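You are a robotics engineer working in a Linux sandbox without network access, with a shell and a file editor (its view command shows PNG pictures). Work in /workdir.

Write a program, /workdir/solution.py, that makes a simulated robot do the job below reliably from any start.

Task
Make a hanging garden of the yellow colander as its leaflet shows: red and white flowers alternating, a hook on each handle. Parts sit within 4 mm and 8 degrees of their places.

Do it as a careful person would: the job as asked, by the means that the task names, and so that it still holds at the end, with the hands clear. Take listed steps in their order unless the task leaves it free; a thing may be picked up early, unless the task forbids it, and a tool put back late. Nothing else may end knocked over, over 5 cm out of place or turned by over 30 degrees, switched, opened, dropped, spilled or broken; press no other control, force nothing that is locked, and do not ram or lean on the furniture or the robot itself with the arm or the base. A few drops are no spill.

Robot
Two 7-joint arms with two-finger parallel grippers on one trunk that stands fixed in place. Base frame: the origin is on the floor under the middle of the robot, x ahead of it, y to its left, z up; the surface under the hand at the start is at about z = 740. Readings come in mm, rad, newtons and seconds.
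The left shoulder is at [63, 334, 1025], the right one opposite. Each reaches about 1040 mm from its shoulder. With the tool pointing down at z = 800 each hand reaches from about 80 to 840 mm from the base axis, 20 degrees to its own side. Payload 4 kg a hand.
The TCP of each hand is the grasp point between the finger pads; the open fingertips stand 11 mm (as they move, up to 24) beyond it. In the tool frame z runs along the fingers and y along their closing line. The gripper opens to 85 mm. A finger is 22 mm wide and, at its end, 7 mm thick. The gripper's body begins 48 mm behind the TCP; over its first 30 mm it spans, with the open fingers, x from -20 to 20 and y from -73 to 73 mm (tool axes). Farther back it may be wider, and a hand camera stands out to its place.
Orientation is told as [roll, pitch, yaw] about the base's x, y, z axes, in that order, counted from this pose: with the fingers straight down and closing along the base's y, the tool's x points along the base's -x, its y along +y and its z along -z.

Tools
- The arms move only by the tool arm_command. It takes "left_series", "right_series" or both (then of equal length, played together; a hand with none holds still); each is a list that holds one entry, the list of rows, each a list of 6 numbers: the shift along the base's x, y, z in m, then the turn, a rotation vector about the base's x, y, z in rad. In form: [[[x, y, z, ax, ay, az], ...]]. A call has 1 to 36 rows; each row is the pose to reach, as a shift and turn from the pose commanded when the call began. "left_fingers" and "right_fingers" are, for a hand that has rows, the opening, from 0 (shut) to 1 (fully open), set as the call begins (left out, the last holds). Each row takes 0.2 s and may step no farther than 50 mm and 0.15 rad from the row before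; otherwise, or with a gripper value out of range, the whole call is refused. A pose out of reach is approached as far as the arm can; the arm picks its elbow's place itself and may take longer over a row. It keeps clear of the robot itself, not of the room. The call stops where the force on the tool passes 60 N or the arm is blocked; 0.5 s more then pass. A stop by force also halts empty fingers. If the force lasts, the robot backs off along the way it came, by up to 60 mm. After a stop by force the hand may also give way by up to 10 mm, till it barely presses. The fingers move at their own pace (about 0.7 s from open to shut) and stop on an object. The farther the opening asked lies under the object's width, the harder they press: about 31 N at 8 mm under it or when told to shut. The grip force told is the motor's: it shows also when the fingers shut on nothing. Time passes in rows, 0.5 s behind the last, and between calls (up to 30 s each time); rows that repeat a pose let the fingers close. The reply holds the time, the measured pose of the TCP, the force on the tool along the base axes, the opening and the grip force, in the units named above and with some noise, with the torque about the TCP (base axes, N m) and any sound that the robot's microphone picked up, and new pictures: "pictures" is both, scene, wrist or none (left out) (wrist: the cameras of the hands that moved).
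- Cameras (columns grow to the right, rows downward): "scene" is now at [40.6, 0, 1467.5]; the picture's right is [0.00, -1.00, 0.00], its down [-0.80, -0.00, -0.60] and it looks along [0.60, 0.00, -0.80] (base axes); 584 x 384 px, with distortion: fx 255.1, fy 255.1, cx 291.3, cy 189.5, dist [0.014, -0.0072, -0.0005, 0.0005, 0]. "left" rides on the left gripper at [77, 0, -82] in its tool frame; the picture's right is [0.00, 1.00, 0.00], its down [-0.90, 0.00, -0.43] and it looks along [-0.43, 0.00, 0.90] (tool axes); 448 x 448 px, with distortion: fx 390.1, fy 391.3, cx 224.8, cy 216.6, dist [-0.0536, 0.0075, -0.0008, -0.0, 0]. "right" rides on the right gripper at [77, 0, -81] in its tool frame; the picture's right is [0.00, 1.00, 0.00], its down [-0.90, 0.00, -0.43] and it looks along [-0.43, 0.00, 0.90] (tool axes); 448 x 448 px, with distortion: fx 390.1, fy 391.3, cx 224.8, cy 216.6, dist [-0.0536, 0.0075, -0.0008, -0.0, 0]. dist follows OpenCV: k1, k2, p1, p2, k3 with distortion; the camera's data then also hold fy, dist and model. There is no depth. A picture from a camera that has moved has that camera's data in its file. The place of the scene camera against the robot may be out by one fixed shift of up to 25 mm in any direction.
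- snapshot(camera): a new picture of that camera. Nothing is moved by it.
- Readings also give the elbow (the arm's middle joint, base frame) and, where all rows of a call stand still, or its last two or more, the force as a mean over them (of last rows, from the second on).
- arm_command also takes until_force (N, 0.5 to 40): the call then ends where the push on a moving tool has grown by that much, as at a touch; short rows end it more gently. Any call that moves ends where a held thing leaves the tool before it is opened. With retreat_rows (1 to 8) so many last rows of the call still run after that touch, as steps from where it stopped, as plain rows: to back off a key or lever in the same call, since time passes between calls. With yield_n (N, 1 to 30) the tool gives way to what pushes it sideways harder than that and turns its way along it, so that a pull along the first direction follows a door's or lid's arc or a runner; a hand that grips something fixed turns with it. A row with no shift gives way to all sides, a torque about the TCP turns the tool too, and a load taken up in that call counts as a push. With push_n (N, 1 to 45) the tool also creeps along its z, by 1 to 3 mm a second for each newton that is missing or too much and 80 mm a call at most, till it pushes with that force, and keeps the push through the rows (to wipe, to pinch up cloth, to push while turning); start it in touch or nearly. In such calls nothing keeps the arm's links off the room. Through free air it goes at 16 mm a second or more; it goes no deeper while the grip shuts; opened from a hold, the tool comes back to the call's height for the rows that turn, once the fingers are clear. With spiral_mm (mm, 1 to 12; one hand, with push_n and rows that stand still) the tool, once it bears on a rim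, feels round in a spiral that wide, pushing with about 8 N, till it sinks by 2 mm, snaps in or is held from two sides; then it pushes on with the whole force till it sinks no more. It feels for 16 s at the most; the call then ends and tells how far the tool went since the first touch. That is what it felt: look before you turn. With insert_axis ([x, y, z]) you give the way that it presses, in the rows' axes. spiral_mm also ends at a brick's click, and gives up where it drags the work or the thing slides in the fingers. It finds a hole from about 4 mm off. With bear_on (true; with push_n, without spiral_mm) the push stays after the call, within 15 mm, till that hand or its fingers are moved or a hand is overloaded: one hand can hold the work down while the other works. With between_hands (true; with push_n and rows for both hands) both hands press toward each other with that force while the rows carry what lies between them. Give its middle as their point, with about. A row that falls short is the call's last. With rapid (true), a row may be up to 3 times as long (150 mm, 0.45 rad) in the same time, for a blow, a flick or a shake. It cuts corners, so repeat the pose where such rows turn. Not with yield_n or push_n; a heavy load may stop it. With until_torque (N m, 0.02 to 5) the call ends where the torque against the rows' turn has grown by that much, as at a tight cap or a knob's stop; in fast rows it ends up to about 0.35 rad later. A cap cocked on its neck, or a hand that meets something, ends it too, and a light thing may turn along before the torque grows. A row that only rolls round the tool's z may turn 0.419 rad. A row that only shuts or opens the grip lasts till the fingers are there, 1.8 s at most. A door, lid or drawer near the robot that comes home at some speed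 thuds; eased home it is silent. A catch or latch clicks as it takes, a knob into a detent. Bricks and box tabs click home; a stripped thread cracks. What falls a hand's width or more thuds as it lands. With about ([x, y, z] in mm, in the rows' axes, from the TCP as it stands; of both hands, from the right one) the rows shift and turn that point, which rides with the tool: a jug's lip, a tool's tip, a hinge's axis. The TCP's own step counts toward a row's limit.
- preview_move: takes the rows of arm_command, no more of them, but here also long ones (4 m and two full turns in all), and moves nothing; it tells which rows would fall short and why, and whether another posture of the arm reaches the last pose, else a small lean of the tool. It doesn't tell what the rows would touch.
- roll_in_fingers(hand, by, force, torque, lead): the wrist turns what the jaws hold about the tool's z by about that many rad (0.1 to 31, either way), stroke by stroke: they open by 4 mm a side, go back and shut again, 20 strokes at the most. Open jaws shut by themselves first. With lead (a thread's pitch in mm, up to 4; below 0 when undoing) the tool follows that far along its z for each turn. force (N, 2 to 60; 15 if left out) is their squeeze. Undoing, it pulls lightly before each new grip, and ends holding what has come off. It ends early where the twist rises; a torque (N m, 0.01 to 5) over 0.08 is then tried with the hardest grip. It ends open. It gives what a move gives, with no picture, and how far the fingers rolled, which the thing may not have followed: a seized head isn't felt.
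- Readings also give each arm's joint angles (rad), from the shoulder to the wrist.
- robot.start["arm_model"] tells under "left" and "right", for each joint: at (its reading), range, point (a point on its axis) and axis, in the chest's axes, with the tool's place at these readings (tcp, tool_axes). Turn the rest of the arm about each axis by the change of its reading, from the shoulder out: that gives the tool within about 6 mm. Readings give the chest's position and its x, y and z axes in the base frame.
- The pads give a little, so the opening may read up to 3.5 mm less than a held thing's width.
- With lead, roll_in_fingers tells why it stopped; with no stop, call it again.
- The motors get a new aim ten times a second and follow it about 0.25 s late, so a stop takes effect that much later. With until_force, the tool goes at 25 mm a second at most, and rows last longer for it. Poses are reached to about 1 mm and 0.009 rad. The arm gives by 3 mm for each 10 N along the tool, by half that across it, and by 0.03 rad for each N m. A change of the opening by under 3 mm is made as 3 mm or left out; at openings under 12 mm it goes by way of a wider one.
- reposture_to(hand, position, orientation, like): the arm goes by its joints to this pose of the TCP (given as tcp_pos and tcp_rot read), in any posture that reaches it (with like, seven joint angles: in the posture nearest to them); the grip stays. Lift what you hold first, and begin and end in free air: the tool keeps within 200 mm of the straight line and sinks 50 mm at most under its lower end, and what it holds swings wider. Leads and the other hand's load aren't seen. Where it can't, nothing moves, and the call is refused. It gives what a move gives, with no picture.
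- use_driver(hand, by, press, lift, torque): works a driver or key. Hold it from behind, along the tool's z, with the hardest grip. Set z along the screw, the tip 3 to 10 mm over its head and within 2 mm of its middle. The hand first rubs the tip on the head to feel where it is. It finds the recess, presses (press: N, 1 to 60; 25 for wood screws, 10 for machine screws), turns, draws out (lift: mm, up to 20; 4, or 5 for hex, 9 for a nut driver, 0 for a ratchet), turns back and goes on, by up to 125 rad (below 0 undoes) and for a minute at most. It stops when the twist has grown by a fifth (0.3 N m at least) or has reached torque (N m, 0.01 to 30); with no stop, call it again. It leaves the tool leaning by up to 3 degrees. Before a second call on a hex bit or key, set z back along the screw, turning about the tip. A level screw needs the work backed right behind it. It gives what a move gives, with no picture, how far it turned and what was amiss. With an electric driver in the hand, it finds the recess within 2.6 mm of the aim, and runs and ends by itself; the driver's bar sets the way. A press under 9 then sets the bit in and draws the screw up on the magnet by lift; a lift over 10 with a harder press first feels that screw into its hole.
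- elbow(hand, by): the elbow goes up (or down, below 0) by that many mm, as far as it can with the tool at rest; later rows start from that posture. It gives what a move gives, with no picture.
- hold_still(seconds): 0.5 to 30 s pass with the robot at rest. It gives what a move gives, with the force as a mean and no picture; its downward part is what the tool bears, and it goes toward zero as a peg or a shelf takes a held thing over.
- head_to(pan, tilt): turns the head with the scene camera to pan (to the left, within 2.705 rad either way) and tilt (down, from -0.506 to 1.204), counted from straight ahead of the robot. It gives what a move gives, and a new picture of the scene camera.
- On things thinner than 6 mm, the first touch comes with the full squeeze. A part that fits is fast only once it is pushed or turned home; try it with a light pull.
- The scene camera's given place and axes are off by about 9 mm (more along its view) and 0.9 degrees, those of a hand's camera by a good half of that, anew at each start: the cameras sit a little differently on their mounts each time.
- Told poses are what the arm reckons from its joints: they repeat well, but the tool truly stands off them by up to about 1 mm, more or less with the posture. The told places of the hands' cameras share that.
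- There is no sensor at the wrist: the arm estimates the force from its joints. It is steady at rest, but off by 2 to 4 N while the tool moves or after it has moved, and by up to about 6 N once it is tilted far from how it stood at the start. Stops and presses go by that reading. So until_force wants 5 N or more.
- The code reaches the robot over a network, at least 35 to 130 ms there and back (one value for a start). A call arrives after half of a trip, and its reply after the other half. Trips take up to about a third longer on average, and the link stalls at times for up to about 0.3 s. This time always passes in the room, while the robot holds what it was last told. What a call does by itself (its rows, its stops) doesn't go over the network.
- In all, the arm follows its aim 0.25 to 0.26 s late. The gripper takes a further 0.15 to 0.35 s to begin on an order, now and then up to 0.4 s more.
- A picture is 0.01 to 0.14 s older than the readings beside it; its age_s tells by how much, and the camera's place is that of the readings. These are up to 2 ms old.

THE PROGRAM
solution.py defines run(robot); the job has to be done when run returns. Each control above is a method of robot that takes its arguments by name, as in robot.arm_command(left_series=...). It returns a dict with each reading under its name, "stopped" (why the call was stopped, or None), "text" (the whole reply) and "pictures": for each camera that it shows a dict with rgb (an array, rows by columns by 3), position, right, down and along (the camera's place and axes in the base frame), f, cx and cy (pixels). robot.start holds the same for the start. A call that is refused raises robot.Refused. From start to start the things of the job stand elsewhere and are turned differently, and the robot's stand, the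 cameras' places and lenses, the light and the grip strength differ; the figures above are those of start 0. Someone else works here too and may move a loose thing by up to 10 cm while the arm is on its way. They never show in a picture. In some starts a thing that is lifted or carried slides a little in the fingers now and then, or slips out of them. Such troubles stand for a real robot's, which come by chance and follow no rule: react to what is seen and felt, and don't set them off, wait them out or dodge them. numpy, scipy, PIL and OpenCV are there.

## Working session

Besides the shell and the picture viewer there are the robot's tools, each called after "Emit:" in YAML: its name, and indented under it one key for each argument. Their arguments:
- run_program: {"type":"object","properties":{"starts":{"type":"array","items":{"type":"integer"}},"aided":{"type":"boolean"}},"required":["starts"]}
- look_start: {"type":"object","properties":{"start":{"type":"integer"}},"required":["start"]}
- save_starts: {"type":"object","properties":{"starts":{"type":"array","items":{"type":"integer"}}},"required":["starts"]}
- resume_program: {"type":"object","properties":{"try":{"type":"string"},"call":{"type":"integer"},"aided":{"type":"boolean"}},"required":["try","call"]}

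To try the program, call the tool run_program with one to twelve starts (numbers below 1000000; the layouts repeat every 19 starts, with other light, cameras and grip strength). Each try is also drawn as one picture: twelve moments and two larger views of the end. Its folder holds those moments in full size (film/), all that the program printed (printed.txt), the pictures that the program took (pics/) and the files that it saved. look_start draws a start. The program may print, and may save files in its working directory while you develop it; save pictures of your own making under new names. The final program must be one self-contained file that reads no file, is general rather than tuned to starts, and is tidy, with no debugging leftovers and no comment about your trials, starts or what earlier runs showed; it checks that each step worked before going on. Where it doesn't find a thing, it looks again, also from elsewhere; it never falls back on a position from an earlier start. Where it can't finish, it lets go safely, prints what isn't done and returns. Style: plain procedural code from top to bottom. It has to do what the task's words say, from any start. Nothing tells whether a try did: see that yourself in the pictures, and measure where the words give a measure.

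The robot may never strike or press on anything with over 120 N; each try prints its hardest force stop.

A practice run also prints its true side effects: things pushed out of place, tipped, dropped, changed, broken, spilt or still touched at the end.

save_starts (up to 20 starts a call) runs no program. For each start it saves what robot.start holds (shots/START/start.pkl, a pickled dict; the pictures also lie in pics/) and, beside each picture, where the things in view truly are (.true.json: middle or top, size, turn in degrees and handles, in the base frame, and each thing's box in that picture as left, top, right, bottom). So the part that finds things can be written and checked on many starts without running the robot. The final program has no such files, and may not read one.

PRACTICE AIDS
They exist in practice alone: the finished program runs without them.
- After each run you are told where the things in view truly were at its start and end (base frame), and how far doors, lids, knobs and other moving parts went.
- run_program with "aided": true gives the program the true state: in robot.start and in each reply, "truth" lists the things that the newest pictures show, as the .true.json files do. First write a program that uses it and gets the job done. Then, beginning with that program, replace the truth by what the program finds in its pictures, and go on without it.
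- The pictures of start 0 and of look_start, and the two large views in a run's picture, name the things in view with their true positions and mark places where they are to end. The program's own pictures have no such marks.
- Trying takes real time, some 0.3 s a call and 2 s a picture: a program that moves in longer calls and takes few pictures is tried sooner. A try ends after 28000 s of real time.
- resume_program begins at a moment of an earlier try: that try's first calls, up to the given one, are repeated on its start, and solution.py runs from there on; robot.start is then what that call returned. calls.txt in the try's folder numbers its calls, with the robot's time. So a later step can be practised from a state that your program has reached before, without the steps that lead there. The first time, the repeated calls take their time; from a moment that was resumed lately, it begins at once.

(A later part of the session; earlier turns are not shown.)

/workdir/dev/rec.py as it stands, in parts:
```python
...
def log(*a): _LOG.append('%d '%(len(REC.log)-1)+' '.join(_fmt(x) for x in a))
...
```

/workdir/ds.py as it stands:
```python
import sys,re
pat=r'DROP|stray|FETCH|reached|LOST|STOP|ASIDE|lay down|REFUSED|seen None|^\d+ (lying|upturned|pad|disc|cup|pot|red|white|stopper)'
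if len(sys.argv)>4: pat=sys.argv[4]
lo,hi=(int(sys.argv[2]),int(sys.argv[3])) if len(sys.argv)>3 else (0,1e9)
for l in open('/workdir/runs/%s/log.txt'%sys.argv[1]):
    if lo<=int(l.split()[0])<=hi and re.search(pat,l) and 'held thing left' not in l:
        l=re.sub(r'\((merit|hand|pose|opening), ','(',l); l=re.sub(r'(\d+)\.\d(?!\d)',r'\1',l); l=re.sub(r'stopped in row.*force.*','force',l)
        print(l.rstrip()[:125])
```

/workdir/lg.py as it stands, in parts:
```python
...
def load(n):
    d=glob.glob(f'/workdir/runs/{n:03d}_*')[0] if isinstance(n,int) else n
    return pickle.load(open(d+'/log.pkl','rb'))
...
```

```bash
cd /workdir; cat dev/e_plan.py
```

```text
# ---------------------------------------------------------------- what stands where

# Views that cover the table, each as hand, x, y, heading and lean.
SURVEY = [("right", 440, -580, -1.5, 0.85), ("right", 780, -560, -0.9, 0.85), ("right", 780, -340, 0, 0.55),
          ("right", 760, -70, 0, 0.5), ("right", 430, -70, 0, 0.44), ("right", 430, -330, 0, 0.44),
          ("left", 470, 150, 0, 0.44), ("left", 780, 170, 0, 0.5), ("left", 780, 470, 0, 0.55), ("left", 470, 480, 0, 0.44)]
CORNERS = [("right", 640, -250, 0.7, 0.44), ("right", 300, -200, 1.2, 0.3), ("left", 640, 300, -0.7, 0.44),
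           ("left", 300, 200, -1.2, 0.3)]


def column(at, radius, height, lid=True):
    count = max(8, int(radius * 0.8))
    return at + np.vstack([ring(radius, z, count=count) for z in np.linspace(0, height, int(height / 13) + 2)]
                          + [ring(min(radius / 2, 26), height, count=12)] * lid)


def surface(thing):
    if PARTS[thing.kind].fallen:
        return thing.at + PARTS[thing.kind].fallen.body @ turn(thing.yaw).T
    if thing.kind == "block":
        return standing(np.vstack([rectangle(65, 18, 24)[:, ::2], rectangle(45, 3, 57)[:, ::2]]).reshape(-1, 3),
                        np.array([(*thing.at[:2], thing.yaw)]), thing.at[2])[0]
    if thing.kind in ("disc", "stopper"):
        return np.vstack([column(thing.at, PARTS[thing.kind].radius, 10),
                          column(thing.at, PARTS[thing.kind].jaws[0] / 2, PARTS[thing.kind].height)])
    return column(thing.at, PARTS[thing.kind].radius, PARTS[thing.kind].height)


def seat_of(kind, hole=None):
    return job.at + (0 if hole is None else turn(job.yaw + job.skew) @ HOLES[hole]) + PARTS[kind].seat * UP


def colander_surface():
    wall = [ring(radius, z, count=70) for radius, z in ((72, 51), (89, 69), (102, 89), (111, 108), (117, 130))]
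    handles = np.vstack([handle_edges()[:, ::5].reshape(-1, 3) * (1, 1, share) for share in (0.3, 0.55, 0.8, 1.03)])
    return job.at + np.vstack(wall + [column(0, 121, 131, False), handles @ turn(job.yaw).T])


def planted(kinds, hole=-1):
    return [column(seat_of(kind, k), PARTS[kind].radius, PARTS[kind].height) for kind, k in job.done if k != hole and kind in kinds]


def obstacles(without=None, hole=-1):
    """Points on all that is known to stand about, but for one loose thing or what is planted in one hole."""
    return np.vstack([job.leaflet, colander_surface()] + planted(("cup", "pot", "red", "white", "stopper"), hole)
                     + [surface(thing) for thing in job.loose if thing is not without])


def note_things(cam, sought=None):
    """Enter the upright things of a picture, and fallen ones of a part that is sought, as loose things. Returns them."""
    def beside_colander(kinds):
        return [thing for kind in kinds for thing in find_things(kind, cam, rig.table) if apart(thing.at, job.at) > 95
                and apart(unproject(cam, project(cam, surface(thing).mean(0)), rig.table + 140)[0], job.at) > 105]

    found = beside_colander(NEEDED)
    found += [thing for thing in beside_colander([kind for kind, shape in PARTS.items() if shape.fallen and shape.part == sought])
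              if all(apart(thing.at, other.at) > 36 for other in found)]
    for thing in sorted(found, key=lambda thing: thing.score - PARTS[thing.kind].least):
        job.loose = [old for old in job.loose if apart(old.at, thing.at) > 36 + 40 * (old.kind == thing.kind in ("disc", "block"))]
        job.loose.append(thing)
    return [thing for thing in found if any(thing is other for other in job.loose)]


def loose(part):
    return [thing for thing in job.loose if PARTS[thing.kind].part == part]


def forget(thing):
    job.loose = [other for other in job.loose if other is not thing]


def silhouettes(cam, clouds, margin=17):
    """The part of a picture that the open fingers and some known things take up."""
    known = np.zeros(cam.bright.shape, np.uint8)
    known[260:, :95] = known[260:, 353:] = 1
    for points in clouds:
        cv2.fillConvexPoly(known, cv2.convexHull(project(cam, points).astype(np.int32)), 1)
    return cv2.dilate(known, np.ones((margin, margin))) > 0


def find_clutter(cams):
    """Points that some picture shows as coloured but unknown, and that none shows as bare table."""
    cells = lattice(np.arange(250, 1000, 14), np.arange(-800, 800, 14), rig.table + np.array([30, 60, 90, 120]))
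    coloured_in, bare_in = np.zeros((2, len(cells)))
    for cam in cams:
        tinted = np.abs(cam.tint).max(2) > 0.2
        unknown = ~silhouettes(cam, [job.leaflet, colander_surface()] + [surface(thing) for thing in job.loose])
        pixels = project(cam, cells)
        coloured_in += sample(unknown & ndimage.binary_opening(tinted, iterations=2), pixels)
        bare_in += sample(unknown & ~ndimage.binary_dilation(tinted, iterations=3), pixels)
    return cells[(coloured_in > 0.5) & (bare_in < 0.5)]


def find_wall(cams):
    """Where the table ends at the lighter wall on the right."""
    across, steps = np.arange(-440, -960, -3), 0
    for cam in cams:
        pixels = project(cam, lattice(np.arange(300, 800, 10), across, [rig.table])).reshape(-1, len(across), 2)
        shade, inside = np.log(sample(cam.bright, pixels) + 1), (np.abs(pixels - 224) < 220).all(2)
        steps += (np.clip(shade[:, 6:] - shade[:, :-6], -0.4, 0.4) * (inside[:, 6:] & inside[:, :-6])).mean(0)
    return across[steps.argmax() + 3] if steps.max() > 0.3 else rig.wall


def survey(hand, x, y, heading, lean, sought=None):
    take_turn(hand)
    if rig.reading[hand + "_opening"] < 60:
        set_fingers(hand, 85)
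    cam = view(hand, np.array([x, y, rig.table]), 520, heading - outward(hand, (x, y)), lean)
    note_things(cam, sought)
    return cam


def missing(part):
    return len(loose(part)) + sum(kind == part for kind, _ in job.done) < NEEDED[part]


def look_for(part, near):
    """Look round a point and then over the table, till as many of a part are known as are still needed."""
    hand = min(SHOULDER, key=lambda hand: apart(SHOULDER[hand], near) - 150 * (hand in rig.out))
    x, y = np.clip(near[:2], (380, rig.wall + 150), (780, 500))
    for stop in [(hand, x, y, outward(hand, (x, y)), LOOK_DOWN)] + sorted(SURVEY + CORNERS, key=lambda stop: apart(stop[1:], near)):
        if missing(part):
            survey(*stop, part)
            log('  looked', stop, [(t.kind, t.at[:2], t.score) for t in loose(part)])  #DEV


def mark_colours(cam, part):
    """Mark each pixel as speaking for a fallen part, against it, or neither where it shows something known."""
    flower = part in ("red", "white")
    alike = ("red", "white") if flower else (part,)
    marks = (cam.tint[..., 0] > 0.45) & (cam.tint[..., 1] < 0.05) if part == "pot" else coloured(cam, part)
    if part in ("cup", "white"):
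        marks &= cam.bright > 1.3 * np.median(cam.bright)
    if flower:
        marks |= leafy(cam) | ((cam.bright < 0.65 * np.median(cam.bright)) & (np.abs(cam.tint - (0.15, -0.1)) < 0.15).all(2))
    known = silhouettes(cam, [cloud[cloud[:, 2] > rig.table + 125] for cloud in planted(alike)], 7)
    known |= silhouettes(cam, [job.leaflet] + [surface(thing) for kind in alike for thing in loose(kind)])
    hidden = silhouettes(cam, planted(("red", "white")))
    cam.marks = np.where(marks, 1.0 - known, 0.4 * hidden - 0.7)
    return cam


def colour_agreement(cam, bodies, slack):
    """For each body, the sum of the marks that it covers in a picture."""
    pixels = project(cam, bodies)
    spread = pixels - pixels.mean(-2, keepdims=True)
    area = np.sqrt(np.linalg.det(spread.swapaxes(-1, -2) @ spread)) / pixels.shape[-2]
    return area * sample(cv2.GaussianBlur(cam.marks, (0, 0), slack), pixels).mean(-1)


def fit_stray(part, cams, floor):
    """Points on the part that some marked pictures show over a floor in the colander, or None. It may be sunk in a hole."""
    body = body_of(part) - PARTS[part].height / 2 * UP

    def bodies_at(p):
        return np.maximum(posed(body[::len(body) // 100], p[:, :3], np.c_[p[:, 3:], np.zeros(len(p))]), (-np.inf, -np.inf, floor))

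    places = lattice(np.arange(-128, 129, 8), np.arange(-128, 129, 8), np.arange(4, 100, 8)) + (*job.at[:2], floor)
    place = places[sum(colour_agreement(cam, places[:, None] + lattice(*[[-12, 0, 12]] * 3), 2) for cam in cams).argmax()]
    poses = lattice([-14, 0, 14], [-14, 0, 14], [-42, -28, -14, 0, 14], *[np.arange(-3, 3.1, 0.5)] * 2)
    poses = poses[np.hypot(*poses[:, 3:].T) < 3.2] + (*place, 0, 0)
    starts = poses[np.argsort(-sum(colour_agreement(cam, bodies_at(poses), 4) for cam in cams))[:24:3]]
    pose, score = max((fit_edges(cams, bodies_at, start, [3, 3, 3, 0.12, 0.12], 1.0, colour_agreement) for start in starts),
                      key=lambda fit: fit[1])
    axes = Rotation.from_rotvec([*pose[3:], 0]).as_matrix()
    new = np.mean([sample(cam.marks == 1, project(cam, bodies_at(pose[None]))) for cam in cams])
    log('  stray', part, pose[:3] - job.at, np.degrees(np.arccos(axes[2, 2])), np.degrees(bearing(axes[:, 2])), score, new, true(part, pose[:3] - PARTS[part].height / 2 * UP, True))  #DEV
    return body @ axes.T + pose[:3] if new > 0.25 else None


def take_stock():
    for across in (0.7 * job.at[1], 200.0, -100.0):
        target = np.array([880.0, across, rig.table + 110])
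        job.leaflet = find_leaflet(view("left", target, 560, -outward("left", target), 0.9))
        if job.leaflet is not None:
            break
    else:
        raise RuntimeError("the leaflet was not found")
    cams = [survey(*stop) for stop in SURVEY]
    job.clutter, rig.wall = find_clutter(cams), find_wall(cams)
    log('stock', rig.wall, [(t.kind, t.at[:2].round()) for t in job.loose], len(job.clutter))  #DEV


# ---------------------------------------------------------------- choosing how to hold the hand

AROUND = np.arange(0, 2 * np.pi, np.pi / 18)


def fingertip(opening):
    """How far the fingertips stand beyond the TCP."""
    return np.sqrt(57 ** 2 - (opening / 2 - 5) ** 2) - 31.9


def hand_boxes(opening):
    """The hand as boxes in the tool's frame: from and to along x, half the width, from and to along z."""
    tip, half = fingertip(opening), opening / 2
    return np.array([(-11, 11, half + 7, tip - 6, tip), (-11, 11, half + 13, tip - 42, tip - 6),
                     (-16, 16, half + 32, tip - 75, tip - 42), (-20, 20, 73, -100, -48), (-54, 66, 38, -160, -82),
                     (66, 100, 20, -120, -83), (40, 80, 50, -162, -128), (-50, 50, 50, -370, -160)], np.float32)


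def gap_to_hand(points, opening):
    """The least room between the hand and some points in the tool's frame."""
    (x, y, z), boxes = points.astype(np.float32).T, hand_boxes(opening).T[..., None]
    return np.sqrt((np.maximum(np.maximum(boxes[0] - x, x - boxes[1]), 0) ** 2 + np.maximum(abs(y) - boxes[2], 0) ** 2
                    + np.maximum(np.maximum(boxes[3] - z, z - boxes[4]), 0) ** 2).min(initial=1e6))


def clearance(points, hand, pos, heading, lean, opening):
    """The least room between the hand and the table or some points, at a pose and on the way up from it."""
    boxes, axes = hand_boxes(opening)[2:], tool_axes(heading, lean)
    room = 6 + pos[2] - rig.table + ((boxes[:, :2] * axes[2, 0]).min(1) + (boxes[:, 3:] * axes[2, 2]).min(1)).min()
    for lift in (0, 60, 120, 180):
        place = within_reach(hand, pos + lift * UP, heading, lean)
        if lift == 0 or apart(place, pos) > 1:
            room = min(room, gap_to_hand((points - place) @ axes, opening))
    return room


def best_attitude(hand, pose_at, attitudes, points, opening, lift):
    """Of some (heading, lean) pairs, the one with most room and fewest twists and failures: (merit, position, heading, lean)."""
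    best = (-np.inf, None, None, None)
    middle, reach = pose_at(*attitudes[0]), max(260, 420 * np.sin(min(abs(attitudes[0][1]), 1.5)))
    points, clutter = (cloud[np.linalg.norm((cloud - middle)[:, :2], axis=1) < reach] for cloud in (points, job.clutter))
    for heading, lean in sorted(attitudes, key=lambda pair: abs(wrap(pair[0] - outward(hand, middle)))):
        pos, spin = pose_at(heading, lean), abs(wrap(heading - outward(hand, middle)))
        corners = pos + np.array([(100, 0, -83), (0, 75, -48), (0, -75, -48), (0, 0, 25)]) @ tool_axes(heading, lean).T
        if (26 - 2 * spin > best[0] and spin < 2.7 and corners[:, 1].min() > rig.wall + 22
                and all(reaches(hand, place, heading, lean) for place in
                        (pos, pos + lift * UP, within_reach(hand, pos + 2.7 * lift * UP, heading, lean)))):
            room = clearance(points, hand, pos, heading, lean, opening)
            failures = sum(other == hand and apart(place, pos) < 45 and abs(wrap(h - heading)) < 0.45 and abs(t - lean) < 0.18
                           for other, place, h, t in job.failures)
            merit = (min(room, 18) + min(room, 6) * 4 - 24 - 2 * spin - 5 * failures
                     + min(clearance(clutter, hand, pos, heading, lean, opening), 20) * 0.4)
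            best = max(best, (merit, pos, heading, lean), key=lambda choice: choice[0])
    return best


def grip_point(shape, foot, heading, lean):
    """Where the TCP goes to hold an upright thing whose foot is at a point."""
    beyond = (shape.grip - shape.low - 11 * np.sin(lean)) / np.cos(lean)
    return foot + shape.grip * UP + tool_axes(heading, lean)[:, 2] * (beyond - fingertip(shape.jaws[0]))


def plan_transfer(thing, seat=None, hole=-1):
    """The hand and attitude to take an upright thing with, and the heading to bring it to its seat with."""
    shape, plans = PARTS[thing.kind], []
    here, there = obstacles(thing), obstacles(thing, hole)
    for hand in sorted(SHOULDER, key=lambda hand: apart(SHOULDER[hand], thing.at) - 150 * (hand in rig.out)):
        for lean in (0.3, 0.15, 0.45, 0.0, 0.6, 0.72, 0.85):
            take = put = best_attitude(hand, lambda h, t: grip_point(shape, thing.at, h, t), [(h, lean) for h in AROUND],
                                       there if thing.at[2] > rig.table + 20 else here, shape.jaws[1], 90)
            if take[1] is not None and seat is not None:
                headings = take[2] - thing.yaw + job.yaw + AROUND[::6] if thing.kind == "disc" else AROUND
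                put = best_attitude(hand, lambda h, t: grip_point(shape, seat, h, t), [(h, lean) for h in headings],
                                    there, shape.jaws[0] + 12, 90)
            if put[1] is not None:
                plans.append(SimpleNamespace(merit=take[0] + put[0] - 8 * abs(lean - 0.25), take_merit=take[0], hand=hand,
                                             heading=take[2], lean=lean, put_heading=put[2], put_lean=lean))
                if plans[-1].merit > 47:
                    break
        if plans and max(plan.merit for plan in plans) > 35:
            break
    return max(plans, key=lambda plan: plan.merit, default=None)


def plan_righting(thing):
    """The hand and attitude to take a fallen thing with, and the lean that rights it, or only keeps it as it lies."""
    shape, points, plans = PARTS[thing.kind], obstacles(thing), []
    for hand, side, lean in [(hand, side, lean) for hand in SHOULDER for side in (1, -1) for lean in np.arange(-0.45, 0.96, 0.1)]:
        headings = AROUND[::3] if shape.fallen.tilt > 3 else [thing.yaw + np.pi * (side < 0)]
        take = best_attitude(hand, lambda h, t: grip_point(shape, thing.at, h, t), [(h, lean) for h in headings],
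                             points, shape.jaws[1], 90)
        righted = lean + side * (1.45 if shape.fallen.tilt > 3 else min(shape.fallen.tilt, 1.7))
        if take[1] is not None:
            fits = -0.5 < righted < 1.5
            plans.append(SimpleNamespace(merit=take[0] - 6 * abs(lean - 0.1) - (6 * abs(righted - 0.5) if fits else 20),
                                         take_merit=take[0], hand=hand, heading=take[2], lean=lean,
                                         put_lean=righted if fits else lean))
    return max(plans, key=lambda plan: plan.merit, default=None)


def plan_take(thing, seat=None, hole=-1):
    return plan_righting(thing) if PARTS[thing.kind].fallen else plan_transfer(thing, seat, hole)


def plan_fetch(body, floor):
    """The hand, pose and opening to take a thing that lies anyhow on a floor, by its middle or else toward an end."""
    shown, points, plans = body[body[:, 2] > floor], obstacles(), []
    lengthwise = np.linalg.svd(shown - shown.mean(0), full_matrices=False)[2][0]

    def width(heading, lean):
        x, y, _ = ((shown - spot) @ tool_axes(heading, lean)).T
        return 2 * np.abs(y[np.abs(x) < 14]).max(initial=0)

    for share in (0.0, 0.16, -0.16, 0.32, -0.32):
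        spot = (shown.min(0) + shown.max(0)) / 2 + share * np.ptp(shown @ lengthwise) * lengthwise
        for hand in SHOULDER:
            for opening, lean, beyond in lattice([52, 62, 72, 85], np.arange(0, 1.41, 0.2), [15, 6]):
                beyond = min(beyond, (spot[2] - floor - 2 - 11 * np.sin(lean)) / np.cos(lean))
                attitudes = [(h, lean) for h in AROUND if width(h, lean) < opening - 9]
                merit, *pose = best_attitude(hand, lambda h, t: spot + (beyond - 22) * tool_axes(h, t)[:, 2], attitudes, points,
                                             opening, 60) if attitudes else [-np.inf]
                if merit > -12:
                    plans.append(SimpleNamespace(merit=merit - 0.5 * opening - 6 * lean + 1.5 * beyond - 50 * abs(share),
                                                 hand=hand, pose=pose, opening=opening, width=width(*pose[1:])))
        if any(plan.merit > 0 for plan in plans):
            break
    return max(plans, key=lambda plan: plan.merit, default=None)


def free_spot(hand, radius, height, lean, least_spin):
    """A bare place for a load, and how to hold the hand there with the TCP at a height: (position, heading)."""
    spots = lattice(np.arange(360, 700, 30), np.arange(max(rig.wall + 150, -500), 480, 30), [rig.table])
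    points = np.vstack([obstacles(), job.clutter, job.clutter + 30 * UP])
    room = cKDTree(points[:, :2]).query(spots[:, :2])[0] - radius
    room[np.linalg.norm(spots - job.at, axis=1) < 130] = -200
    merits = (np.minimum(room, 80) - 0.04 * np.linalg.norm((spots - tool_frame(hand)[0])[:, :2], axis=1)
              - 0.3 * np.maximum(np.linalg.norm((spots - SHOULDER[hand])[:, :2], axis=1) - 620, 0))
    best = (-np.inf, None, None)
    for k in np.argsort(-merits)[:40:2]:
        if best[0] < merits[k] + 40 and room[k] > 8:
            attitudes = [(h, lean) for h in AROUND if abs(wrap(h - outward(hand, spots[k]))) >= least_spin]
            merit, pos, heading, _ = best_attitude(hand, lambda h, t: spots[k] + height * UP, attitudes, points, 75, 90)
            best = max(best, (merits[k] + 2 * merit, pos, heading), key=lambda choice: choice[0])
    return best[1:]


def cross(hand, pos, heading, lean, radius=0.0, hang=0.0):
    """Travel to above a point, just clear of all on the way. A load has a radius and hangs below the TCP."""
    take_turn(hand)
    way = np.linspace(tool_frame(hand)[0][:2], pos[:2], 30)
    points = obstacles()
    near = points[cKDTree(way).query(points[:, :2])[0] < max(95, radius + 50), 2]
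    return travel(hand, pos, heading, lean, near.max(initial=rig.table + 130) + 35 + max(hang, 35))
```

```bash
cd /workdir; python ds.py 037_start61 500 700 | cut -c1-260 | head -90; diff <(sed -n '/^def fetch/,/^def measure_disc/p' runs/037_start49/solution.py) <(sed -n '/^def fetch/,/^def measure_disc/p' dev/f_job.py)
```

```text
500   reached [0 0 -0] None
504   lay down [600 -92 770] 0.35 0.40
507   lay down [570 -92 770] 0.87 0.40
509   LOST white 41.00
514 FETCH white ((-19.80), (right), (([525 -11 765], 1.92, 0.60)), (72.00), (width, 54.94))
519   reached [-0 -0 -0] None
523   lay down [540 -92 765] 0.52 0.60
526   LOST white 40.70
530 FETCH white ((-15.80), (right), (([525 -11 765], 1.92, 0.60)), (62.00), (width, 46.83))
535   reached [0 -0 0] None
539   lay down [540 -92 765] 0.52 0.60
542   LOST white 41.00
548 FETCH white ((-15.78), (right), (([527 -11 765], 1.92, 0.60)), (62.00), (width, 47.01))
553   reached [-0 0 -0] None
557   lay down [540 -92 765] 0.52 0.60
560   LOST white 41.00
564 FETCH white ((-15.80), (right), (([527 -11 765], 1.92, 0.60)), (62.00), (width, 45.20))
569   reached [0 0 0] None
573   lay down [540 -92 765] 0.52 0.60
576   LOST white 40.30
586 FETCH white ((-14.06), (right), (([527 -13 765], 1.92, 0.60)), (62.00), (width, 43.44))
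591   reached [-0 -0 0] None
595   lay down [540 -92 765] 0.52 0.60
598   LOST white 38.00
602 FETCH white ((-15.95), (right), (([527 -11 765], 1.92, 0.60)), (62.00), (width, 44.10))
607   reached [0 -0 -0] None
611   lay down [540 -92 765] 0.52 0.60
614   LOST white 39.10
624 FETCH white ((-11.18), (right), (([527 -13 765], 1.92, 0.60)), (52.00), (width, 40.00))
629   reached [0 0 -0] None
633   lay down [540 -92 765] 0.52 0.60
636   LOST white 35.30
646 FETCH white ((-11.71), (right), (([526 -13 765], 1.92, 0.60)), (52.00), (width, 37.55))
651   reached [-0 0 -0] None
655   lay down [540 -92 765] 0.52 0.60
658   LOST white 32.30
662 FETCH white ((-16.77), (right), (([519 -29 764], 2.62, 0.80)), (52.00), (width, 39.45))
667   reached [-0 -0 0] None
671   lay down [510 -92 764] 0.52 0.80
682 lying white 3 [538 -76] right [29 0] -0.05 1.33 25.98 20.10 1315.10
695   lay down [540 -92 789] 1.92 1.33
13c13,14
<     if np.linalg.norm(tool_frame(hand)[0] - pos) < 9 and set_fingers(hand, min(plan.width - 5, 41) * (part in SOFT)) > 10:
---
>     arrived = np.linalg.norm(tool_frame(hand)[0] - pos) < 9
>     if arrived and (pinch(hand, min(plan.width - 3, 45)) if part in SOFT else set_fingers(hand, 0) > 10):
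18c19
<         move(hand, pos + 60 * UP, step=12, settle=0)
---
>         lift(hand, body)
```

```bash
cd /workdir; ls runs | tail -12; cut -c1-240 runs/039_start61/log.txt | head -70; cat runs/039_start61/calls.txt | sed -n '1,60p' | cut -c1-200
```

```text
037_start55
037_start56
037_start57
037_start58
037_start59
037_start60
037_start61
038_start59
039_start61
040_start42
041_start27
042_start61
6   looked (left, 502.47, 137.44, -0.41, 0.44) ()
8   looked (left, 470, 150, 0, 0.44) ()
10   looked (left, 300, 200, -1.20, 0.30) ()
13   looked (left, 640, 300, -0.70, 0.44) ()
18   looked (right, 430, -70, 0, 0.44) ((lying white, [506.9 13.1], 0.44))
18 FETCH white ((merit, -20.14), (hand, right), (pose, ([526.3 -11.2 765.3], 1.92, 0.60)), (opening, 72.00), (width, 61.41))
23   reached [0.7 -0.4 -0.1] None
35 STOP arm_command stopped in row 1 (right hand): the held thing left the tool; the commanded pose is now the measured one
37   grip 29.60 2.30
39   lay down [540.0 -92.0 765.3] 0.52 0.60
42   held 848 1017 
44   laid [0.6 0.0 -0.0] None
50   looked (right, 540.00, -92.00, 0.46, 0.44) ((lying white, [569.7 -74.1], 0.36))
50 lying white 3 [569.7 -74.1] right [37.0 0.0] -0.25 1.13 25.64 19.76 949.40
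55   seen ([1.4 1.0 0.0], 0.33)
57   close [-1.8 0.7 0.0] 0.36 
61   grip 41.40 0.10 [-0.1 -0.3 -0.0]
63   lay down [570.0 -92.0 789.4] 0.52 1.13
67   held 3216 6852 
69   laid [0.0 0.3 -1.1] None
75   looked (right, 570.00, -92.00, 0.44, 0.44) ((lying white, [593.8 -77.8], 0.44))
75 lying white 3 [593.8 -77.8] left [212.0 0.0] -0.35 1.03 22.14 16.26 1003.30
84   seen ([-0.4 -0.3 0.0], 0.36)
86   close [-0.3 0.4 0.0] 0.39 
90   grip 41.00 0.50 [0.1 -0.0 -0.2]
92   lay down [510.0 -92.0 789.4] 0.17 1.03
97   held 4051 4536 
99   laid [0.6 -0.7 -1.0] None
106   looked (left, 510.00, -92.00, -0.75, 0.44) ((lying white, [533.8 -86.4], 0.44))
106 lying white 3 [533.8 -86.4] left [190.0 0.0] -0.35 1.03 21.52 15.64 1073.70
112   seen ([-2.4 0.3 0.0], 0.32)
114   close [2.1 -0.7 0.0] 0.36 
118   grip 41.40 0.80 [0.1 0.7 -0.2]
120   lay down [510.0 -92.0 789.2] 0.17 1.03
125   held 6994 1503 
127   laid [-0.2 -0.5 -2.0] None
134   looked (left, 510.00, -92.00, -0.75, 0.44) ((lying white, [544.0 -86.7], 0.42))
134 lying white 3 [544.0 -86.7] left [190.0 0.0] -0.35 1.03 21.49 15.61 1140.90
140   seen ([-0.7 -0.6 0.0], 0.36)
142   close [0.2 0.3 0.0] 0.39 
146   grip 41.00 0.00 [-0.1 -0.3 -0.2]
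148   lay down [510.0 -92.0 789.6] 0.17 1.03
153   held 8581 4191 
155   laid [0.0 0.6 -0.8] None
162   looked (left, 510.00, -92.00, -0.75, 0.44) ((lying white, [523.6 -78.4], 0.69))
162 lying white 3 [523.6 -78.4] left [189.0 0.0] -0.35 1.03 21.48 15.60 1208.00
168   seen ([-1.0 0.5 0.0], 0.51)
170   close [0.6 0.3 0.0] 0.44 
173 STOP arm_command stopped in row 5 (left hand): the held thing left the tool; the commanded pose is now the measured one
175   grip 42.20 2.30 [-0.2 -0.3 0.5]
177   lay down [510.0 -92.0 789.7] 0.17 1.03
182   held 4485 4982 
184   laid [0.2 -0.6 -0.6] stopped in row 12 (left hand): the held thing left the tool; the commanded pose is now the measured one
191   looked (left, 510.00, -92.00, -0.75, 0.44) ((white, [514.3 -91.2], 0.52))
191 white 3 [514.3 -91.2] left [320.0 270.0] 0.30 0.30 25.89 43.92 1275.90
196   seen ([1.1 -0.8 0.0], 0.40)
198   close [0.2 -0.0 0.0] 0.40 
202   grip 43.70 1.50 [-0.1 -0.3 1.3]
207   held 4795 4839 
207   garden [0.6 -0.5] -0.76 0.22
209   held 5113 4839 
209   garden [0.5 -0.1] 0.24 0.16
213   down [-0.1 0.0 -1.3] None (1.30, -1.20, 5.10)
217   garden [0.1 0.0] 0.18 0.21
217   seated [0.3 0.3 0.0] 0.00 0.47 0.07 
1 3.1 s reposture_to
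2 6.5 s reposture_to
3 10.7 s reposture_to
4 15.0 s reposture_to
5 16.2 s head_to
6 19.0 s reposture_to
7 21.1 s reposture_to
8 21.2 s snapshot
9 26.6 s reposture_to
10 27.8 s arm_command
11 27.9 s snapshot
12 28.9 s arm_command
13 32.8 s reposture_to
14 34.2 s arm_command
15 34.3 s snapshot
16 35.6 s arm_command
17 41.1 s reposture_to
18 42.6 s arm_command
19 42.7 s snapshot
20 43.9 s arm_command
21 49.4 s reposture_to
22 50.8 s arm_command
23 50.9 s snapshot
24 52.2 s arm_command
25 56.0 s reposture_to
26 57.2 s arm_command
27 57.3 s snapshot
28 60.4 s arm_command
29 64.6 s reposture_to
30 69.0 s reposture_to
31 70.1 s head_to
32 72.5 s reposture_to
33 74.9 s reposture_to
34 75.0 s snapshot
35 81.1 s reposture_to
36 82.3 s arm_command
37 82.4 s snapshot
38 83.4 s arm_command
39 88.1 s reposture_to
40 89.5 s arm_command
41 89.6 s snapshot
42 90.9 s arm_command
43 95.4 s reposture_to
44 96.8 s arm_command
45 96.9 s snapshot
46 98.2 s arm_command
47 102.5 s reposture_to
48 103.9 s arm_command
49 104.0 s snapshot
50 105.2 s arm_command
51 109.8 s reposture_to
52 111.0 s arm_command
53 111.1 s snapshot
54 113.7 s arm_command
55 117.6 s reposture_to
56 117.7 s snapshot
57 120.8 s reposture_to
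58 123.4 s reposture_to
59 125.5 s reposture_to
60 132.8 s reposture_to
```

```bash
cd /workdir; ls runs/039_start61; wc -l runs/039_start61/calls.txt; sed -n '510,560p' runs/039_start61/calls.txt | cut -c1-120 | tr '\n' ';'; echo; python - <<E
import pickle
L=pickle.load(open('runs/039_start61/log.pkl','rb'))
print(type(L),len(L)); 
for i in range(20,42):
    e=L[i]
    print(i,type(e), [ (k if not isinstance(k,dict) else {a:b for a,b in k.items() if a in('right_fingers','right_opening','right_gripper_force','time_s','stopped')}) for k in e][:4])
E
```

```text
calls.txt
film
film.png
log.pkl
log.txt
pics
printed.txt
solution.py
states.pkl
734 runs/039_start61/calls.txt
510 831.7 s arm_command;511 832.5 s arm_command;512 833.3 s arm_command;513 836.1 s reposture_to;514 836.2 s snapshot;515 837.3 s hold_still;516 839.5 s reposture_to;517 841.5 s reposture_to;518 843.8 s reposture_to;519 846.2 s reposture_to;520 846.3 s snapshot;521 850.2 s reposture_to;522 850.3 s snapshot;523 856.7 s reposture_to;524 856.8 s snapshot;525 859.4 s reposture_to;526 861.2 s reposture_to;527 861.4 s snapshot;528 864.4 s reposture_to;529 866.3 s reposture_to;530 869.7 s reposture_to;531 872.0 s reposture_to;532 872.1 s snapshot;533 878.4 s arm_command;534 879.2 s arm_command;535 888.1 s reposture_to;536 896.1 s arm_command;537 899.5 s arm_command;538 901.7 s arm_command;539 902.5 s arm_command;540 904.1 s arm_command;541 904.9 s arm_command;542 906.5 s arm_command;543 907.3 s arm_command;544 908.9 s arm_command;545 909.7 s arm_command;546 911.3 s arm_command;547 912.1 s arm_command;548 914.6 s arm_command;549 915.2 s arm_command;550 916.0 s arm_command;551 916.8 s arm_command;552 916.9 s snapshot;553 919.3 s arm_command;554 921.2 s arm_command;555 927.4 s reposture_to;556 927.5 s snapshot;557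 934.5 s arm_command;558 939.6 s arm_command;559 941.8 s arm_command;560 942.6 s arm_command;
<class 'list'> 221
20 <class 'tuple'> ['arm_command', {}, {'stopped': None, 'time_s': 879.2, 'right_opening': 71.8, 'right_gripper_force': 0.0}]
21 <class 'tuple'> ['reposture_to', {}, {'stopped': None, 'time_s': 888.1, 'right_opening': 71.8, 'right_gripper_force': 0.1}]
22 <class 'tuple'> ['arm_command', {}, {'stopped': None, 'time_s': 896.1, 'right_opening': 71.8, 'right_gripper_force': 0.0}]
23 <class 'tuple'> ['arm_command', {}, {'stopped': None, 'time_s': 899.5, 'right_opening': 71.8, 'right_gripper_force': 0.0}]
24 <class 'tuple'> ['arm_command', {'right_fingers': 0.5294117647058824}, {'stopped': None, 'time_s': 901.7, 'right_opening': 44.8, 'right_gripper_force': 0.0}]
25 <class 'tuple'> ['arm_command', {}, {'stopped': None, 'time_s': 902.5, 'right_opening': 44.8, 'right_gripper_force': 0.2}]
26 <class 'tuple'> ['arm_command', {'right_fingers': 0.4917647058823529}, {'stopped': None, 'time_s': 904.1, 'right_opening': 42.2, 'right_gripper_force': 0.0}]
27 <class 'tuple'> ['arm_command', {}, {'stopped': None, 'time_s': 904.9, 'right_opening': 42.2, 'right_gripper_force': 0.1}]
28 <class 'tuple'> ['arm_command', {'right_fingers': 0.45411764705882346}, {'stopped': None, 'time_s': 906.5, 'right_opening': 39.1, 'right_gripper_force': 0.0}]
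29 <class 'tuple'> ['arm_command', {}, {'stopped': None, 'time_s': 907.3, 'right_opening': 39.1, 'right_gripper_force': 0.1}]
30 <class 'tuple'> ['arm_command', {'right_fingers': 0.41647058823529404}, {'stopped': None, 'time_s': 908.9, 'right_opening': 35.3, 'right_gripper_force': 0.0}]
31 <class 'tuple'> ['arm_command', {}, {'stopped': None, 'time_s': 909.7, 'right_opening': 35.3, 'right_gripper_force': 0.0}]
32 <class 'tuple'> ['arm_command', {'right_fingers': 0.37882352941176456}, {'stopped': None, 'time_s': 911.3, 'right_opening': 31.9, 'right_gripper_force': 1.6}]
33 <class 'tuple'> ['arm_command', {}, {'stopped': None, 'time_s': 912.1, 'right_opening': 31.9, 'right_gripper_force': 1.4}]
34 <class 'tuple'> ['arm_command', {'right_fingers': 0.34117647058823514}, {'stopped': None, 'time_s': 914.6, 'right_opening': 25.8, 'right_gripper_force': 14.3}]
35 <class 'tuple'> ['arm_command', {}, {'stopped': 'stopped in row 1 (right hand): the held thing left the tool; the commanded pose is now the measured one', 'time_s': 915.2, 'right_opening': 31.9, 'right_gripper_force': 0.1}]
36 <class 'tuple'> ['arm_command', {}, {'stopped': None, 'time_s': 916.0, 'right_opening': 29.6, 'right_gripper_force': 2.9}]
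37 <class 'tuple'> ['arm_command', {}, {'stopped': None, 'time_s': 916.8, 'right_opening': 29.6, 'right_gripper_force': 2.3}]
38 <class 'tuple'> ['snapshot', {}, {'stopped': None}]
39 <class 'tuple'> ['arm_command', {}, {'stopped': None, 'time_s': 919.3, 'right_opening': 29.6, 'right_gripper_force': 2.3}]
40 <class 'tuple'> ['arm_command', {}, {'stopped': None, 'time_s': 921.2, 'right_opening': 29.6, 'right_gripper_force': 2.8}]
41 <class 'tuple'> ['reposture_to', {}, {'stopped': None, 'time_s': 927.4, 'right_opening': 29.6, 'right_gripper_force': 2.1}]
```

```bash
cd /workdir; printf 'def run(robot):\n    robot.hold_still(seconds=0.5)\n' > solution.py
```

```text
(no output)
```

Emit:
resume_program:
  try: "039_start61"
  call: 552

```text
start 61: the program ran to its end; ended at 918 s after 1 calls; force stops 0; side effects: cp plant1 broken; cp plant1 is still touched; picture: runs/043_start61/film.png
truly, at the start (base frame, mm): yellow colander middle [503.0, 137.0, 805.0], turned -179.0 degrees; blue cup stopper middle [867.0, 507.0, 756.0], turned 99.0 degrees; cork pot disc middle [482.0, 464.0, 751.0], turned 138.0 degrees; clay watering cup middle [895.0, 424.0, 780.0], turned 180.0 degrees; round drain pad middle [737.0, 363.0, 750.0], turned -17.0 degrees; white flower plug middle [725.0, -354.0, 788.0], turned -50.0 degrees; red flower plug middle [557.0, -187.0, 788.0], turned -177.0 degrees; little clay pot middle [433.0, -306.0, 767.0], turned -142.0 degrees; white flower plug middle [537.0, -299.0, 788.0], turned -84.0 degrees; little clay pot middle [526.0, -416.0, 767.0], turned -167.0 degrees; red flower plug middle [676.0, -83.0, 788.0], turned -119.0 degrees; little clay pot middle [644.0, -219.0, 767.0], turned -94.0 degrees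; large steel hook middle [758.0, -135.0, 770.0], turned -95.0 degrees; little clay pot middle [716.0, 44.0, 767.0], turned 17.0 degrees; red flower plug middle [872.0, -149.0, 788.0], turned 175.0 degrees; little clay pot middle [620.0, -320.0, 767.0], turned 151.0 degrees
truly, at the end (base frame, mm): yellow colander middle [503.0, 137.0, 805.0], turned -179.0 degrees; blue cup stopper middle [867.0, 507.0, 756.0], turned 99.0 degrees; cork pot disc middle [503.0, 138.0, 875.0], turned 121.0 degrees; clay watering cup middle [503.0, 137.0, 864.0], turned -170.0 degrees; white flower plug middle [502.0, 215.0, 882.0], turned -20.0 degrees; red flower plug middle [436.0, 175.0, 882.0], turned 154.0 degrees; little clay pot middle [504.0, 60.0, 857.0], turned -62.0 degrees; white flower plug middle [515.0, 20.0, 762.0], turned -118.0 degrees; little clay pot middle [438.0, 99.0, 857.0], turned -114.0 degrees; red flower plug middle [570.0, 178.0, 882.0], turned -109.0 degrees; little clay pot middle [571.0, 99.0, 857.0], turned -146.0 degrees; little clay pot middle [569.0, 178.0, 857.0], turned 88.0 degrees; red flower plug middle [504.0, 61.0, 882.0], turned -125.0 degrees; little clay pot middle [435.0, 175.0, 857.0], turned 131.0 degrees; little clay pot middle [501.0, 214.0, 857.0], turned -138.0 degrees; white flower plug middle [570.0, 100.0, 882.0], turned 105.0 degrees
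```

Emit:
resume_program:
  try: "039_start61"
  call: 547

```text
start 61: the program ran to its end; ended at 913 s after 1 calls; force stops 0; side effects: cp plant1 is still touched; picture: runs/044_start61/film.png
truly, at the start (base frame, mm): yellow colander middle [503.0, 137.0, 805.0], turned -179.0 degrees; blue cup stopper middle [867.0, 507.0, 756.0], turned 99.0 degrees; cork pot disc middle [482.0, 464.0, 751.0], turned 138.0 degrees; clay watering cup middle [895.0, 424.0, 780.0], turned 180.0 degrees; round drain pad middle [737.0, 363.0, 750.0], turned -17.0 degrees; white flower plug middle [725.0, -354.0, 788.0], turned -50.0 degrees; red flower plug middle [557.0, -187.0, 788.0], turned -177.0 degrees; little clay pot middle [433.0, -306.0, 767.0], turned -142.0 degrees; white flower plug middle [537.0, -299.0, 788.0], turned -84.0 degrees; little clay pot middle [526.0, -416.0, 767.0], turned -167.0 degrees; red flower plug middle [676.0, -83.0, 788.0], turned -119.0 degrees; little clay pot middle [644.0, -219.0, 767.0], turned -94.0 degrees; large steel hook middle [758.0, -135.0, 770.0], turned -95.0 degrees; little clay pot middle [716.0, 44.0, 767.0], turned 17.0 degrees; red flower plug middle [872.0, -149.0, 788.0], turned 175.0 degrees; little clay pot middle [620.0, -320.0, 767.0], turned 151.0 degrees
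truly, at the end (base frame, mm): yellow colander middle [503.0, 137.0, 805.0], turned -179.0 degrees; blue cup stopper middle [867.0, 507.0, 756.0], turned 99.0 degrees; cork pot disc middle [503.0, 138.0, 875.0], turned 121.0 degrees; clay watering cup middle [503.0, 137.0, 864.0], turned -170.0 degrees; white flower plug middle [502.0, 215.0, 882.0], turned -20.0 degrees; red flower plug middle [436.0, 175.0, 882.0], turned 154.0 degrees; little clay pot middle [504.0, 60.0, 857.0], turned -62.0 degrees; white flower plug middle [514.0, 19.0, 762.0], turned -117.0 degrees; little clay pot middle [438.0, 99.0, 857.0], turned -114.0 degrees; red flower plug middle [570.0, 178.0, 882.0], turned -109.0 degrees; little clay pot middle [571.0, 99.0, 857.0], turned -146.0 degrees; little clay pot middle [569.0, 178.0, 857.0], turned 88.0 degrees; red flower plug middle [504.0, 61.0, 882.0], turned -125.0 degrees; little clay pot middle [435.0, 175.0, 857.0], turned 131.0 degrees; little clay pot middle [501.0, 214.0, 857.0], turned -138.0 degrees; white flower plug middle [570.0, 100.0, 882.0], turned 105.0 degrees
```

```bash
cd /workdir; python - <<E
import pickle,glob
import numpy as np
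rows=[]
for d in sorted(glob.glob('runs/037_start*'))+['runs/039_start61']:
    L=pickle.load(open(d+'/log.pkl','rb'))
    last=None
    for i,e in enumerate(L):
        if e[0]=='arm_command':
            for h in('left','right'):
                f=e[1].get(h+'_fingers')
                if f is not None and abs(f*85-44)<0.1 and i and 'time_s' in L[i-1][2]:
                    seq=[]
                    t0=L[i-1][2]['time_s']
                    for k in range(i,i+5):
                        if L[k][0]!='arm_command': break
                        r=L[k][2]; seq.append((round(r['time_s']-t0,1),r[h+'_opening'],r[h+'_gripper_force'],'S' if r['stopped'] else ''))
                    if seq[-1][2]<15: rows.append((d[-7:],i,h[0],L[i-1][2][h+'_opening'],seq))
print(len(rows))
for r in rows:
    print(r[0],r[1],r[2],r[3],' '.join('%s:%s/%s%s'%s for s in r[4]))
E
```

```text
78
start49 348 r 64.8 1.9:44.4/2.0 2.7:44.4/1.7
start49 377 r 64.4 2.0:47.6/0.0S 2.8:44.0/0.9 3.5:44.0/1.5
start49 406 r 64.0 2.2:44.8/1.4 2.9:44.8/1.2
start49 435 r 64.8 3.0:44.4/1.7 3.7:44.4/1.3
start49 464 r 64.0 2.0:44.8/0.8 2.7:44.8/1.5
start49 492 r 64.8 2.2:44.4/1.2 2.9:44.4/1.4
start50 348 r 64.1 2.0:44.6/1.9 2.7:44.6/1.2
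start50 374 r 64.4 2.3:44.6/1.2S 3.0:44.6/1.4
start50 402 r 64.8 1.9:43.6/1.6 2.6:43.6/1.9
start50 431 r 64.4 2.1:44.6/1.0S 2.8:44.3/1.6
start50 460 r 64.4 2.0:44.3/1.3S 3.5:44.3/1.6
start50 491 r 64.1 2.1:44.3/1.0 2.9:44.3/1.0
start51 375 r 63.9 2.2:44.4/1.0 2.9:44.4/0.9
start51 403 r 64.4 2.0:43.7/1.5 2.7:43.7/1.2
start51 434 r 64.4 2.4:43.7/1.5 3.1:43.7/1.6
start51 462 r 64.4 2.1:43.9/2.0 2.9:43.9/1.8
start51 490 r 64.9 2.2:44.4/2.0 2.9:44.4/1.7
start51 516 r 64.4 2.2:43.7/1.8 3.0:43.7/1.6
start52 394 r 64.0 2.0:44.5/0.4 2.8:44.5/0.8
start52 424 r 64.4 2.7:44.5/0.6 3.5:44.5/0.7
start52 451 r 64.4 3.0:46.0/4.7S 3.8:44.9/0.8 4.5:44.5/1.3
start52 481 r 64.4 2.0:44.9/1.2S 2.7:44.9/1.4
start52 510 r 64.7 1.9:44.5/1.2 2.7:44.5/0.9
start52 536 r 64.4 1.9:44.9/1.5 2.9:44.9/1.4
start52 568 r 64.0 2.0:44.5/0.5 2.8:44.5/1.1
start53 349 r 64.0 2.2:43.2/1.5 2.9:43.2/1.7
start53 376 r 64.0 2.0:44.8/0.9S 2.7:44.8/1.2
start53 403 r 64.8 2.2:44.4/1.5 2.9:44.4/1.7
start53 435 r 64.3 2.0:46.0/1.7S 2.7:43.6/1.8 3.5:43.6/2.0
start53 462 r 64.3 2.4:45.2/1.2S 3.2:44.8/1.3
start53 491 r 63.6 2.1:44.4/1.5 2.9:44.4/1.4
start55 336 r 64.0 2.1:44.0/0.9 2.9:44.0/0.6
start55 366 r 64.0 2.0:44.5/2.1 2.8:44.8/1.6
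start55 396 r 64.5 1.8:52.5/1.5S 2.6:44.5/1.2 3.4:44.5/1.1
start55 426 r 64.5 2.0:45.5/4.0S 2.8:42.8/1.8 3.6:43.2/1.8
start55 455 r 64.0 2.1:44.5/1.6 2.9:44.5/1.8
start55 483 r 64.0 1.9:44.8/1.5 2.7:44.8/1.3
start56 336 r 64.0 2.0:44.4/0.9 2.8:44.4/1.6
start56 367 r 64.4 2.1:44.8/1.6 2.9:44.8/1.3
start56 394 r 64.8 2.0:43.6/1.3 2.8:43.6/1.6
start56 422 r 64.4 2.0:44.4/1.3S 2.8:44.4/1.2
start56 451 r 64.0 2.0:44.8/1.2 2.7:44.8/1.0
start56 478 r 64.4 3.1:45.2/0.8S 3.9:44.8/0.8
start57 336 r 64.0 2.0:44.8/0.7 2.7:44.8/0.6
start57 366 r 64.4 2.1:44.4/0.9S 2.9:44.4/0.9
start57 394 r 64.0 2.0:44.4/0.5 2.7:44.8/1.3
start57 425 r 64.4 2.3:45.1/0.6S 3.0:44.4/1.3
start57 453 r 64.4 2.7:46.5/0.1 3.2:44.4/1.2S 3.9:44.1/0.4
start57 482 r 64.0 2.1:44.4/1.2 2.9:44.4/1.6
start58 351 r 63.9 2.1:45.0/1.0 2.9:45.0/0.7
start58 381 r 64.8 2.1:44.3/1.5 2.9:44.3/1.5
start58 410 r 64.5 1.9:45.0/0.8 2.7:45.0/1.3
start58 443 r 63.9 2.0:44.3/0.5 2.8:44.3/1.2
start58 472 r 64.5 3.3:45.6/0.0S 4.5:44.3/0.7 5.8:45.3/0.9 7.3:44.3/7.0 8.3:53.6/0.1S
start58 492 r 64.5 2.6:53.6/0.0S 3.4:44.3/1.7 4.1:44.3/0.9
start58 523 r 63.9 1.9:45.0/1.7 2.7:45.0/1.2
start58 627 r 63.9 2.0:44.3/1.2 2.7:44.3/0.9
start59 453 r 64.0 2.1:44.4/0.7 2.9:44.4/0.9
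start59 480 r 64.5 2.0:44.9/0.6 2.7:44.9/1.0
start59 510 r 63.6 1.9:44.4/1.0 2.7:44.4/0.9
start59 543 r 64.0 2.0:44.9/0.9 2.7:44.9/0.9
start59 571 r 64.5 2.7:49.5/1.0S 3.5:44.9/0.9 4.2:44.9/1.4
start59 600 r 64.5 2.3:44.9/1.1S 3.1:44.4/0.8
start59 626 r 64.5 2.0:44.9/0.7 3.2:44.4/1.2
start60 330 r 64.5 2.1:44.3/1.7S 2.8:44.3/1.3
start60 358 r 64.0 2.0:44.3/1.0 2.7:44.3/1.0
start60 387 r 64.5 2.4:45.1/0.0S 3.2:45.1/0.8
start60 415 r 64.5 1.9:53.1/1.7S 3.6:44.1/1.4 4.3:44.1/0.5
start60 441 r 64.0 2.1:44.3/1.8 2.9:44.3/1.6
start60 470 r 64.5 2.1:44.3/2.3S 2.9:44.3/0.9
start61 330 r 64.2 2.2:44.1/1.6 3.0:44.1/0.8
start61 358 r 63.8 2.0:44.5/1.0 2.8:44.5/0.9
start61 388 r 64.2 2.0:43.7/2.0 2.8:43.7/1.5
start61 425 r 63.8 2.0:44.5/1.3 2.8:44.5/0.9
start61 450 r 64.2 2.2:43.7/1.1 3.0:43.7/1.4
start61 479 r 65.0 2.2:43.7/0.7 3.0:43.7/1.4
start61 720 r 64.2 2.0:44.1/1.4 2.8:44.1/1.2
start61 201 l 64.2 2.0:43.7/2.7 2.8:43.7/1.5
```

```bash
cd /workdir; for d in runs/03[3-7]_start*; do if grep -q -E '^[0-9]+ lying (red|white)' $d/log.txt 2>/dev/null; then echo "== $d"; grep -E -A7 '^[0-9]+ lying (red|white)' $d/log.txt | grep -E 'lying (red|white) [0-9]|grip|laid' | cut -c1-140; fi; done | head -120
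```

```text
== runs/033_start35
602 lying white 1 [391.5 89.1] left [256.0 0.0] -0.35 1.03 23.63 17.75 1023.00
618   grip 41.90 1.90 [-0.4 0.1 0.7]
628   laid [0.5 0.0 0.5] None
== runs/034_start40
476 lying red 4 [662.4 -193.4] right [128.0 0.0] -0.35 1.03 22.00 16.12 756.90
490   grip 42.00 1.50 [-0.6 -0.3 0.3]
499   laid [0.4 0.2 -0.5] stopped in row 4 (right hand): the held thing left the tool; the commanded pose is now the measured one
== runs/034_start43
506 lying red 0 [556.1 -170.8] left [187.0 0.0] -0.05 1.33 13.95 8.07 806.40
522   grip 41.70 1.70 [-0.3 -0.4 0.4]
533   laid [0.5 0.4 0.5] None
== runs/035_start7
1009 lying white 3 [732.8 218.4] left [351.0 0.0] 0.05 0.05 26.00 5.70 1812.60
1020   grip 40.30 3.30 [-0.1 -0.1 0.7]
1028   laid [0.5 -1.0 -0.2] None
1034 lying white 3 [658.5 287.3] left [270.0 0.0] -0.15 1.23 23.00 17.12 1862.10
1045   grip 41.70 2.00 [0.2 -0.1 0.6]
1054   laid [0.5 0.0 0.2] None
== runs/036_start1
1340 lying red 2 [363.1 132.9] right [52.0 0.0] -0.25 1.13 25.85 19.97 2638.00
1346 lying red 2 [341.8 148.4] right [62.0 0.0] -0.05 1.33 25.91 20.03 2648.20
1358   grip 42.10 1.60 [0.8 0.0 0.1]
1366   laid [-0.5 0.3 0.6] None
== runs/037_start58
539 lying white 1 [900.4 -373.6] right [320.0 0.0] 0.55 0.55 24.69 1.99 833.30
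552   grip 41.50 1.80 [-0.1 0.4 -0.4]
559   laid [0.2 -0.1 -0.4] None
565 lying white 1 [667.1 -471.3] right [-8.0 0.0] -0.15 1.23 25.82 19.94 883.20
578   grip 41.50 1.10 [0.0 -0.6 -0.6]
586   laid [-0.5 0.2 -0.8] None
592 lying white 1 [645.8 -467.7] right [350.0 0.0] 0.95 -0.43 25.89 15.21 938.90
603   grip 41.90 1.20 [-0.5 -0.1 0.0]
611   laid [0.3 -0.3 -0.7] None
== runs/037_start61
682 lying white 3 [538.3 -76.4] right [29.0 0.0] -0.05 1.33 25.98 20.10 1315.10
693   grip 41.40 1.80 [0.5 0.3 -0.3]
702   laid [-0.1 -0.2 -1.0] None
```

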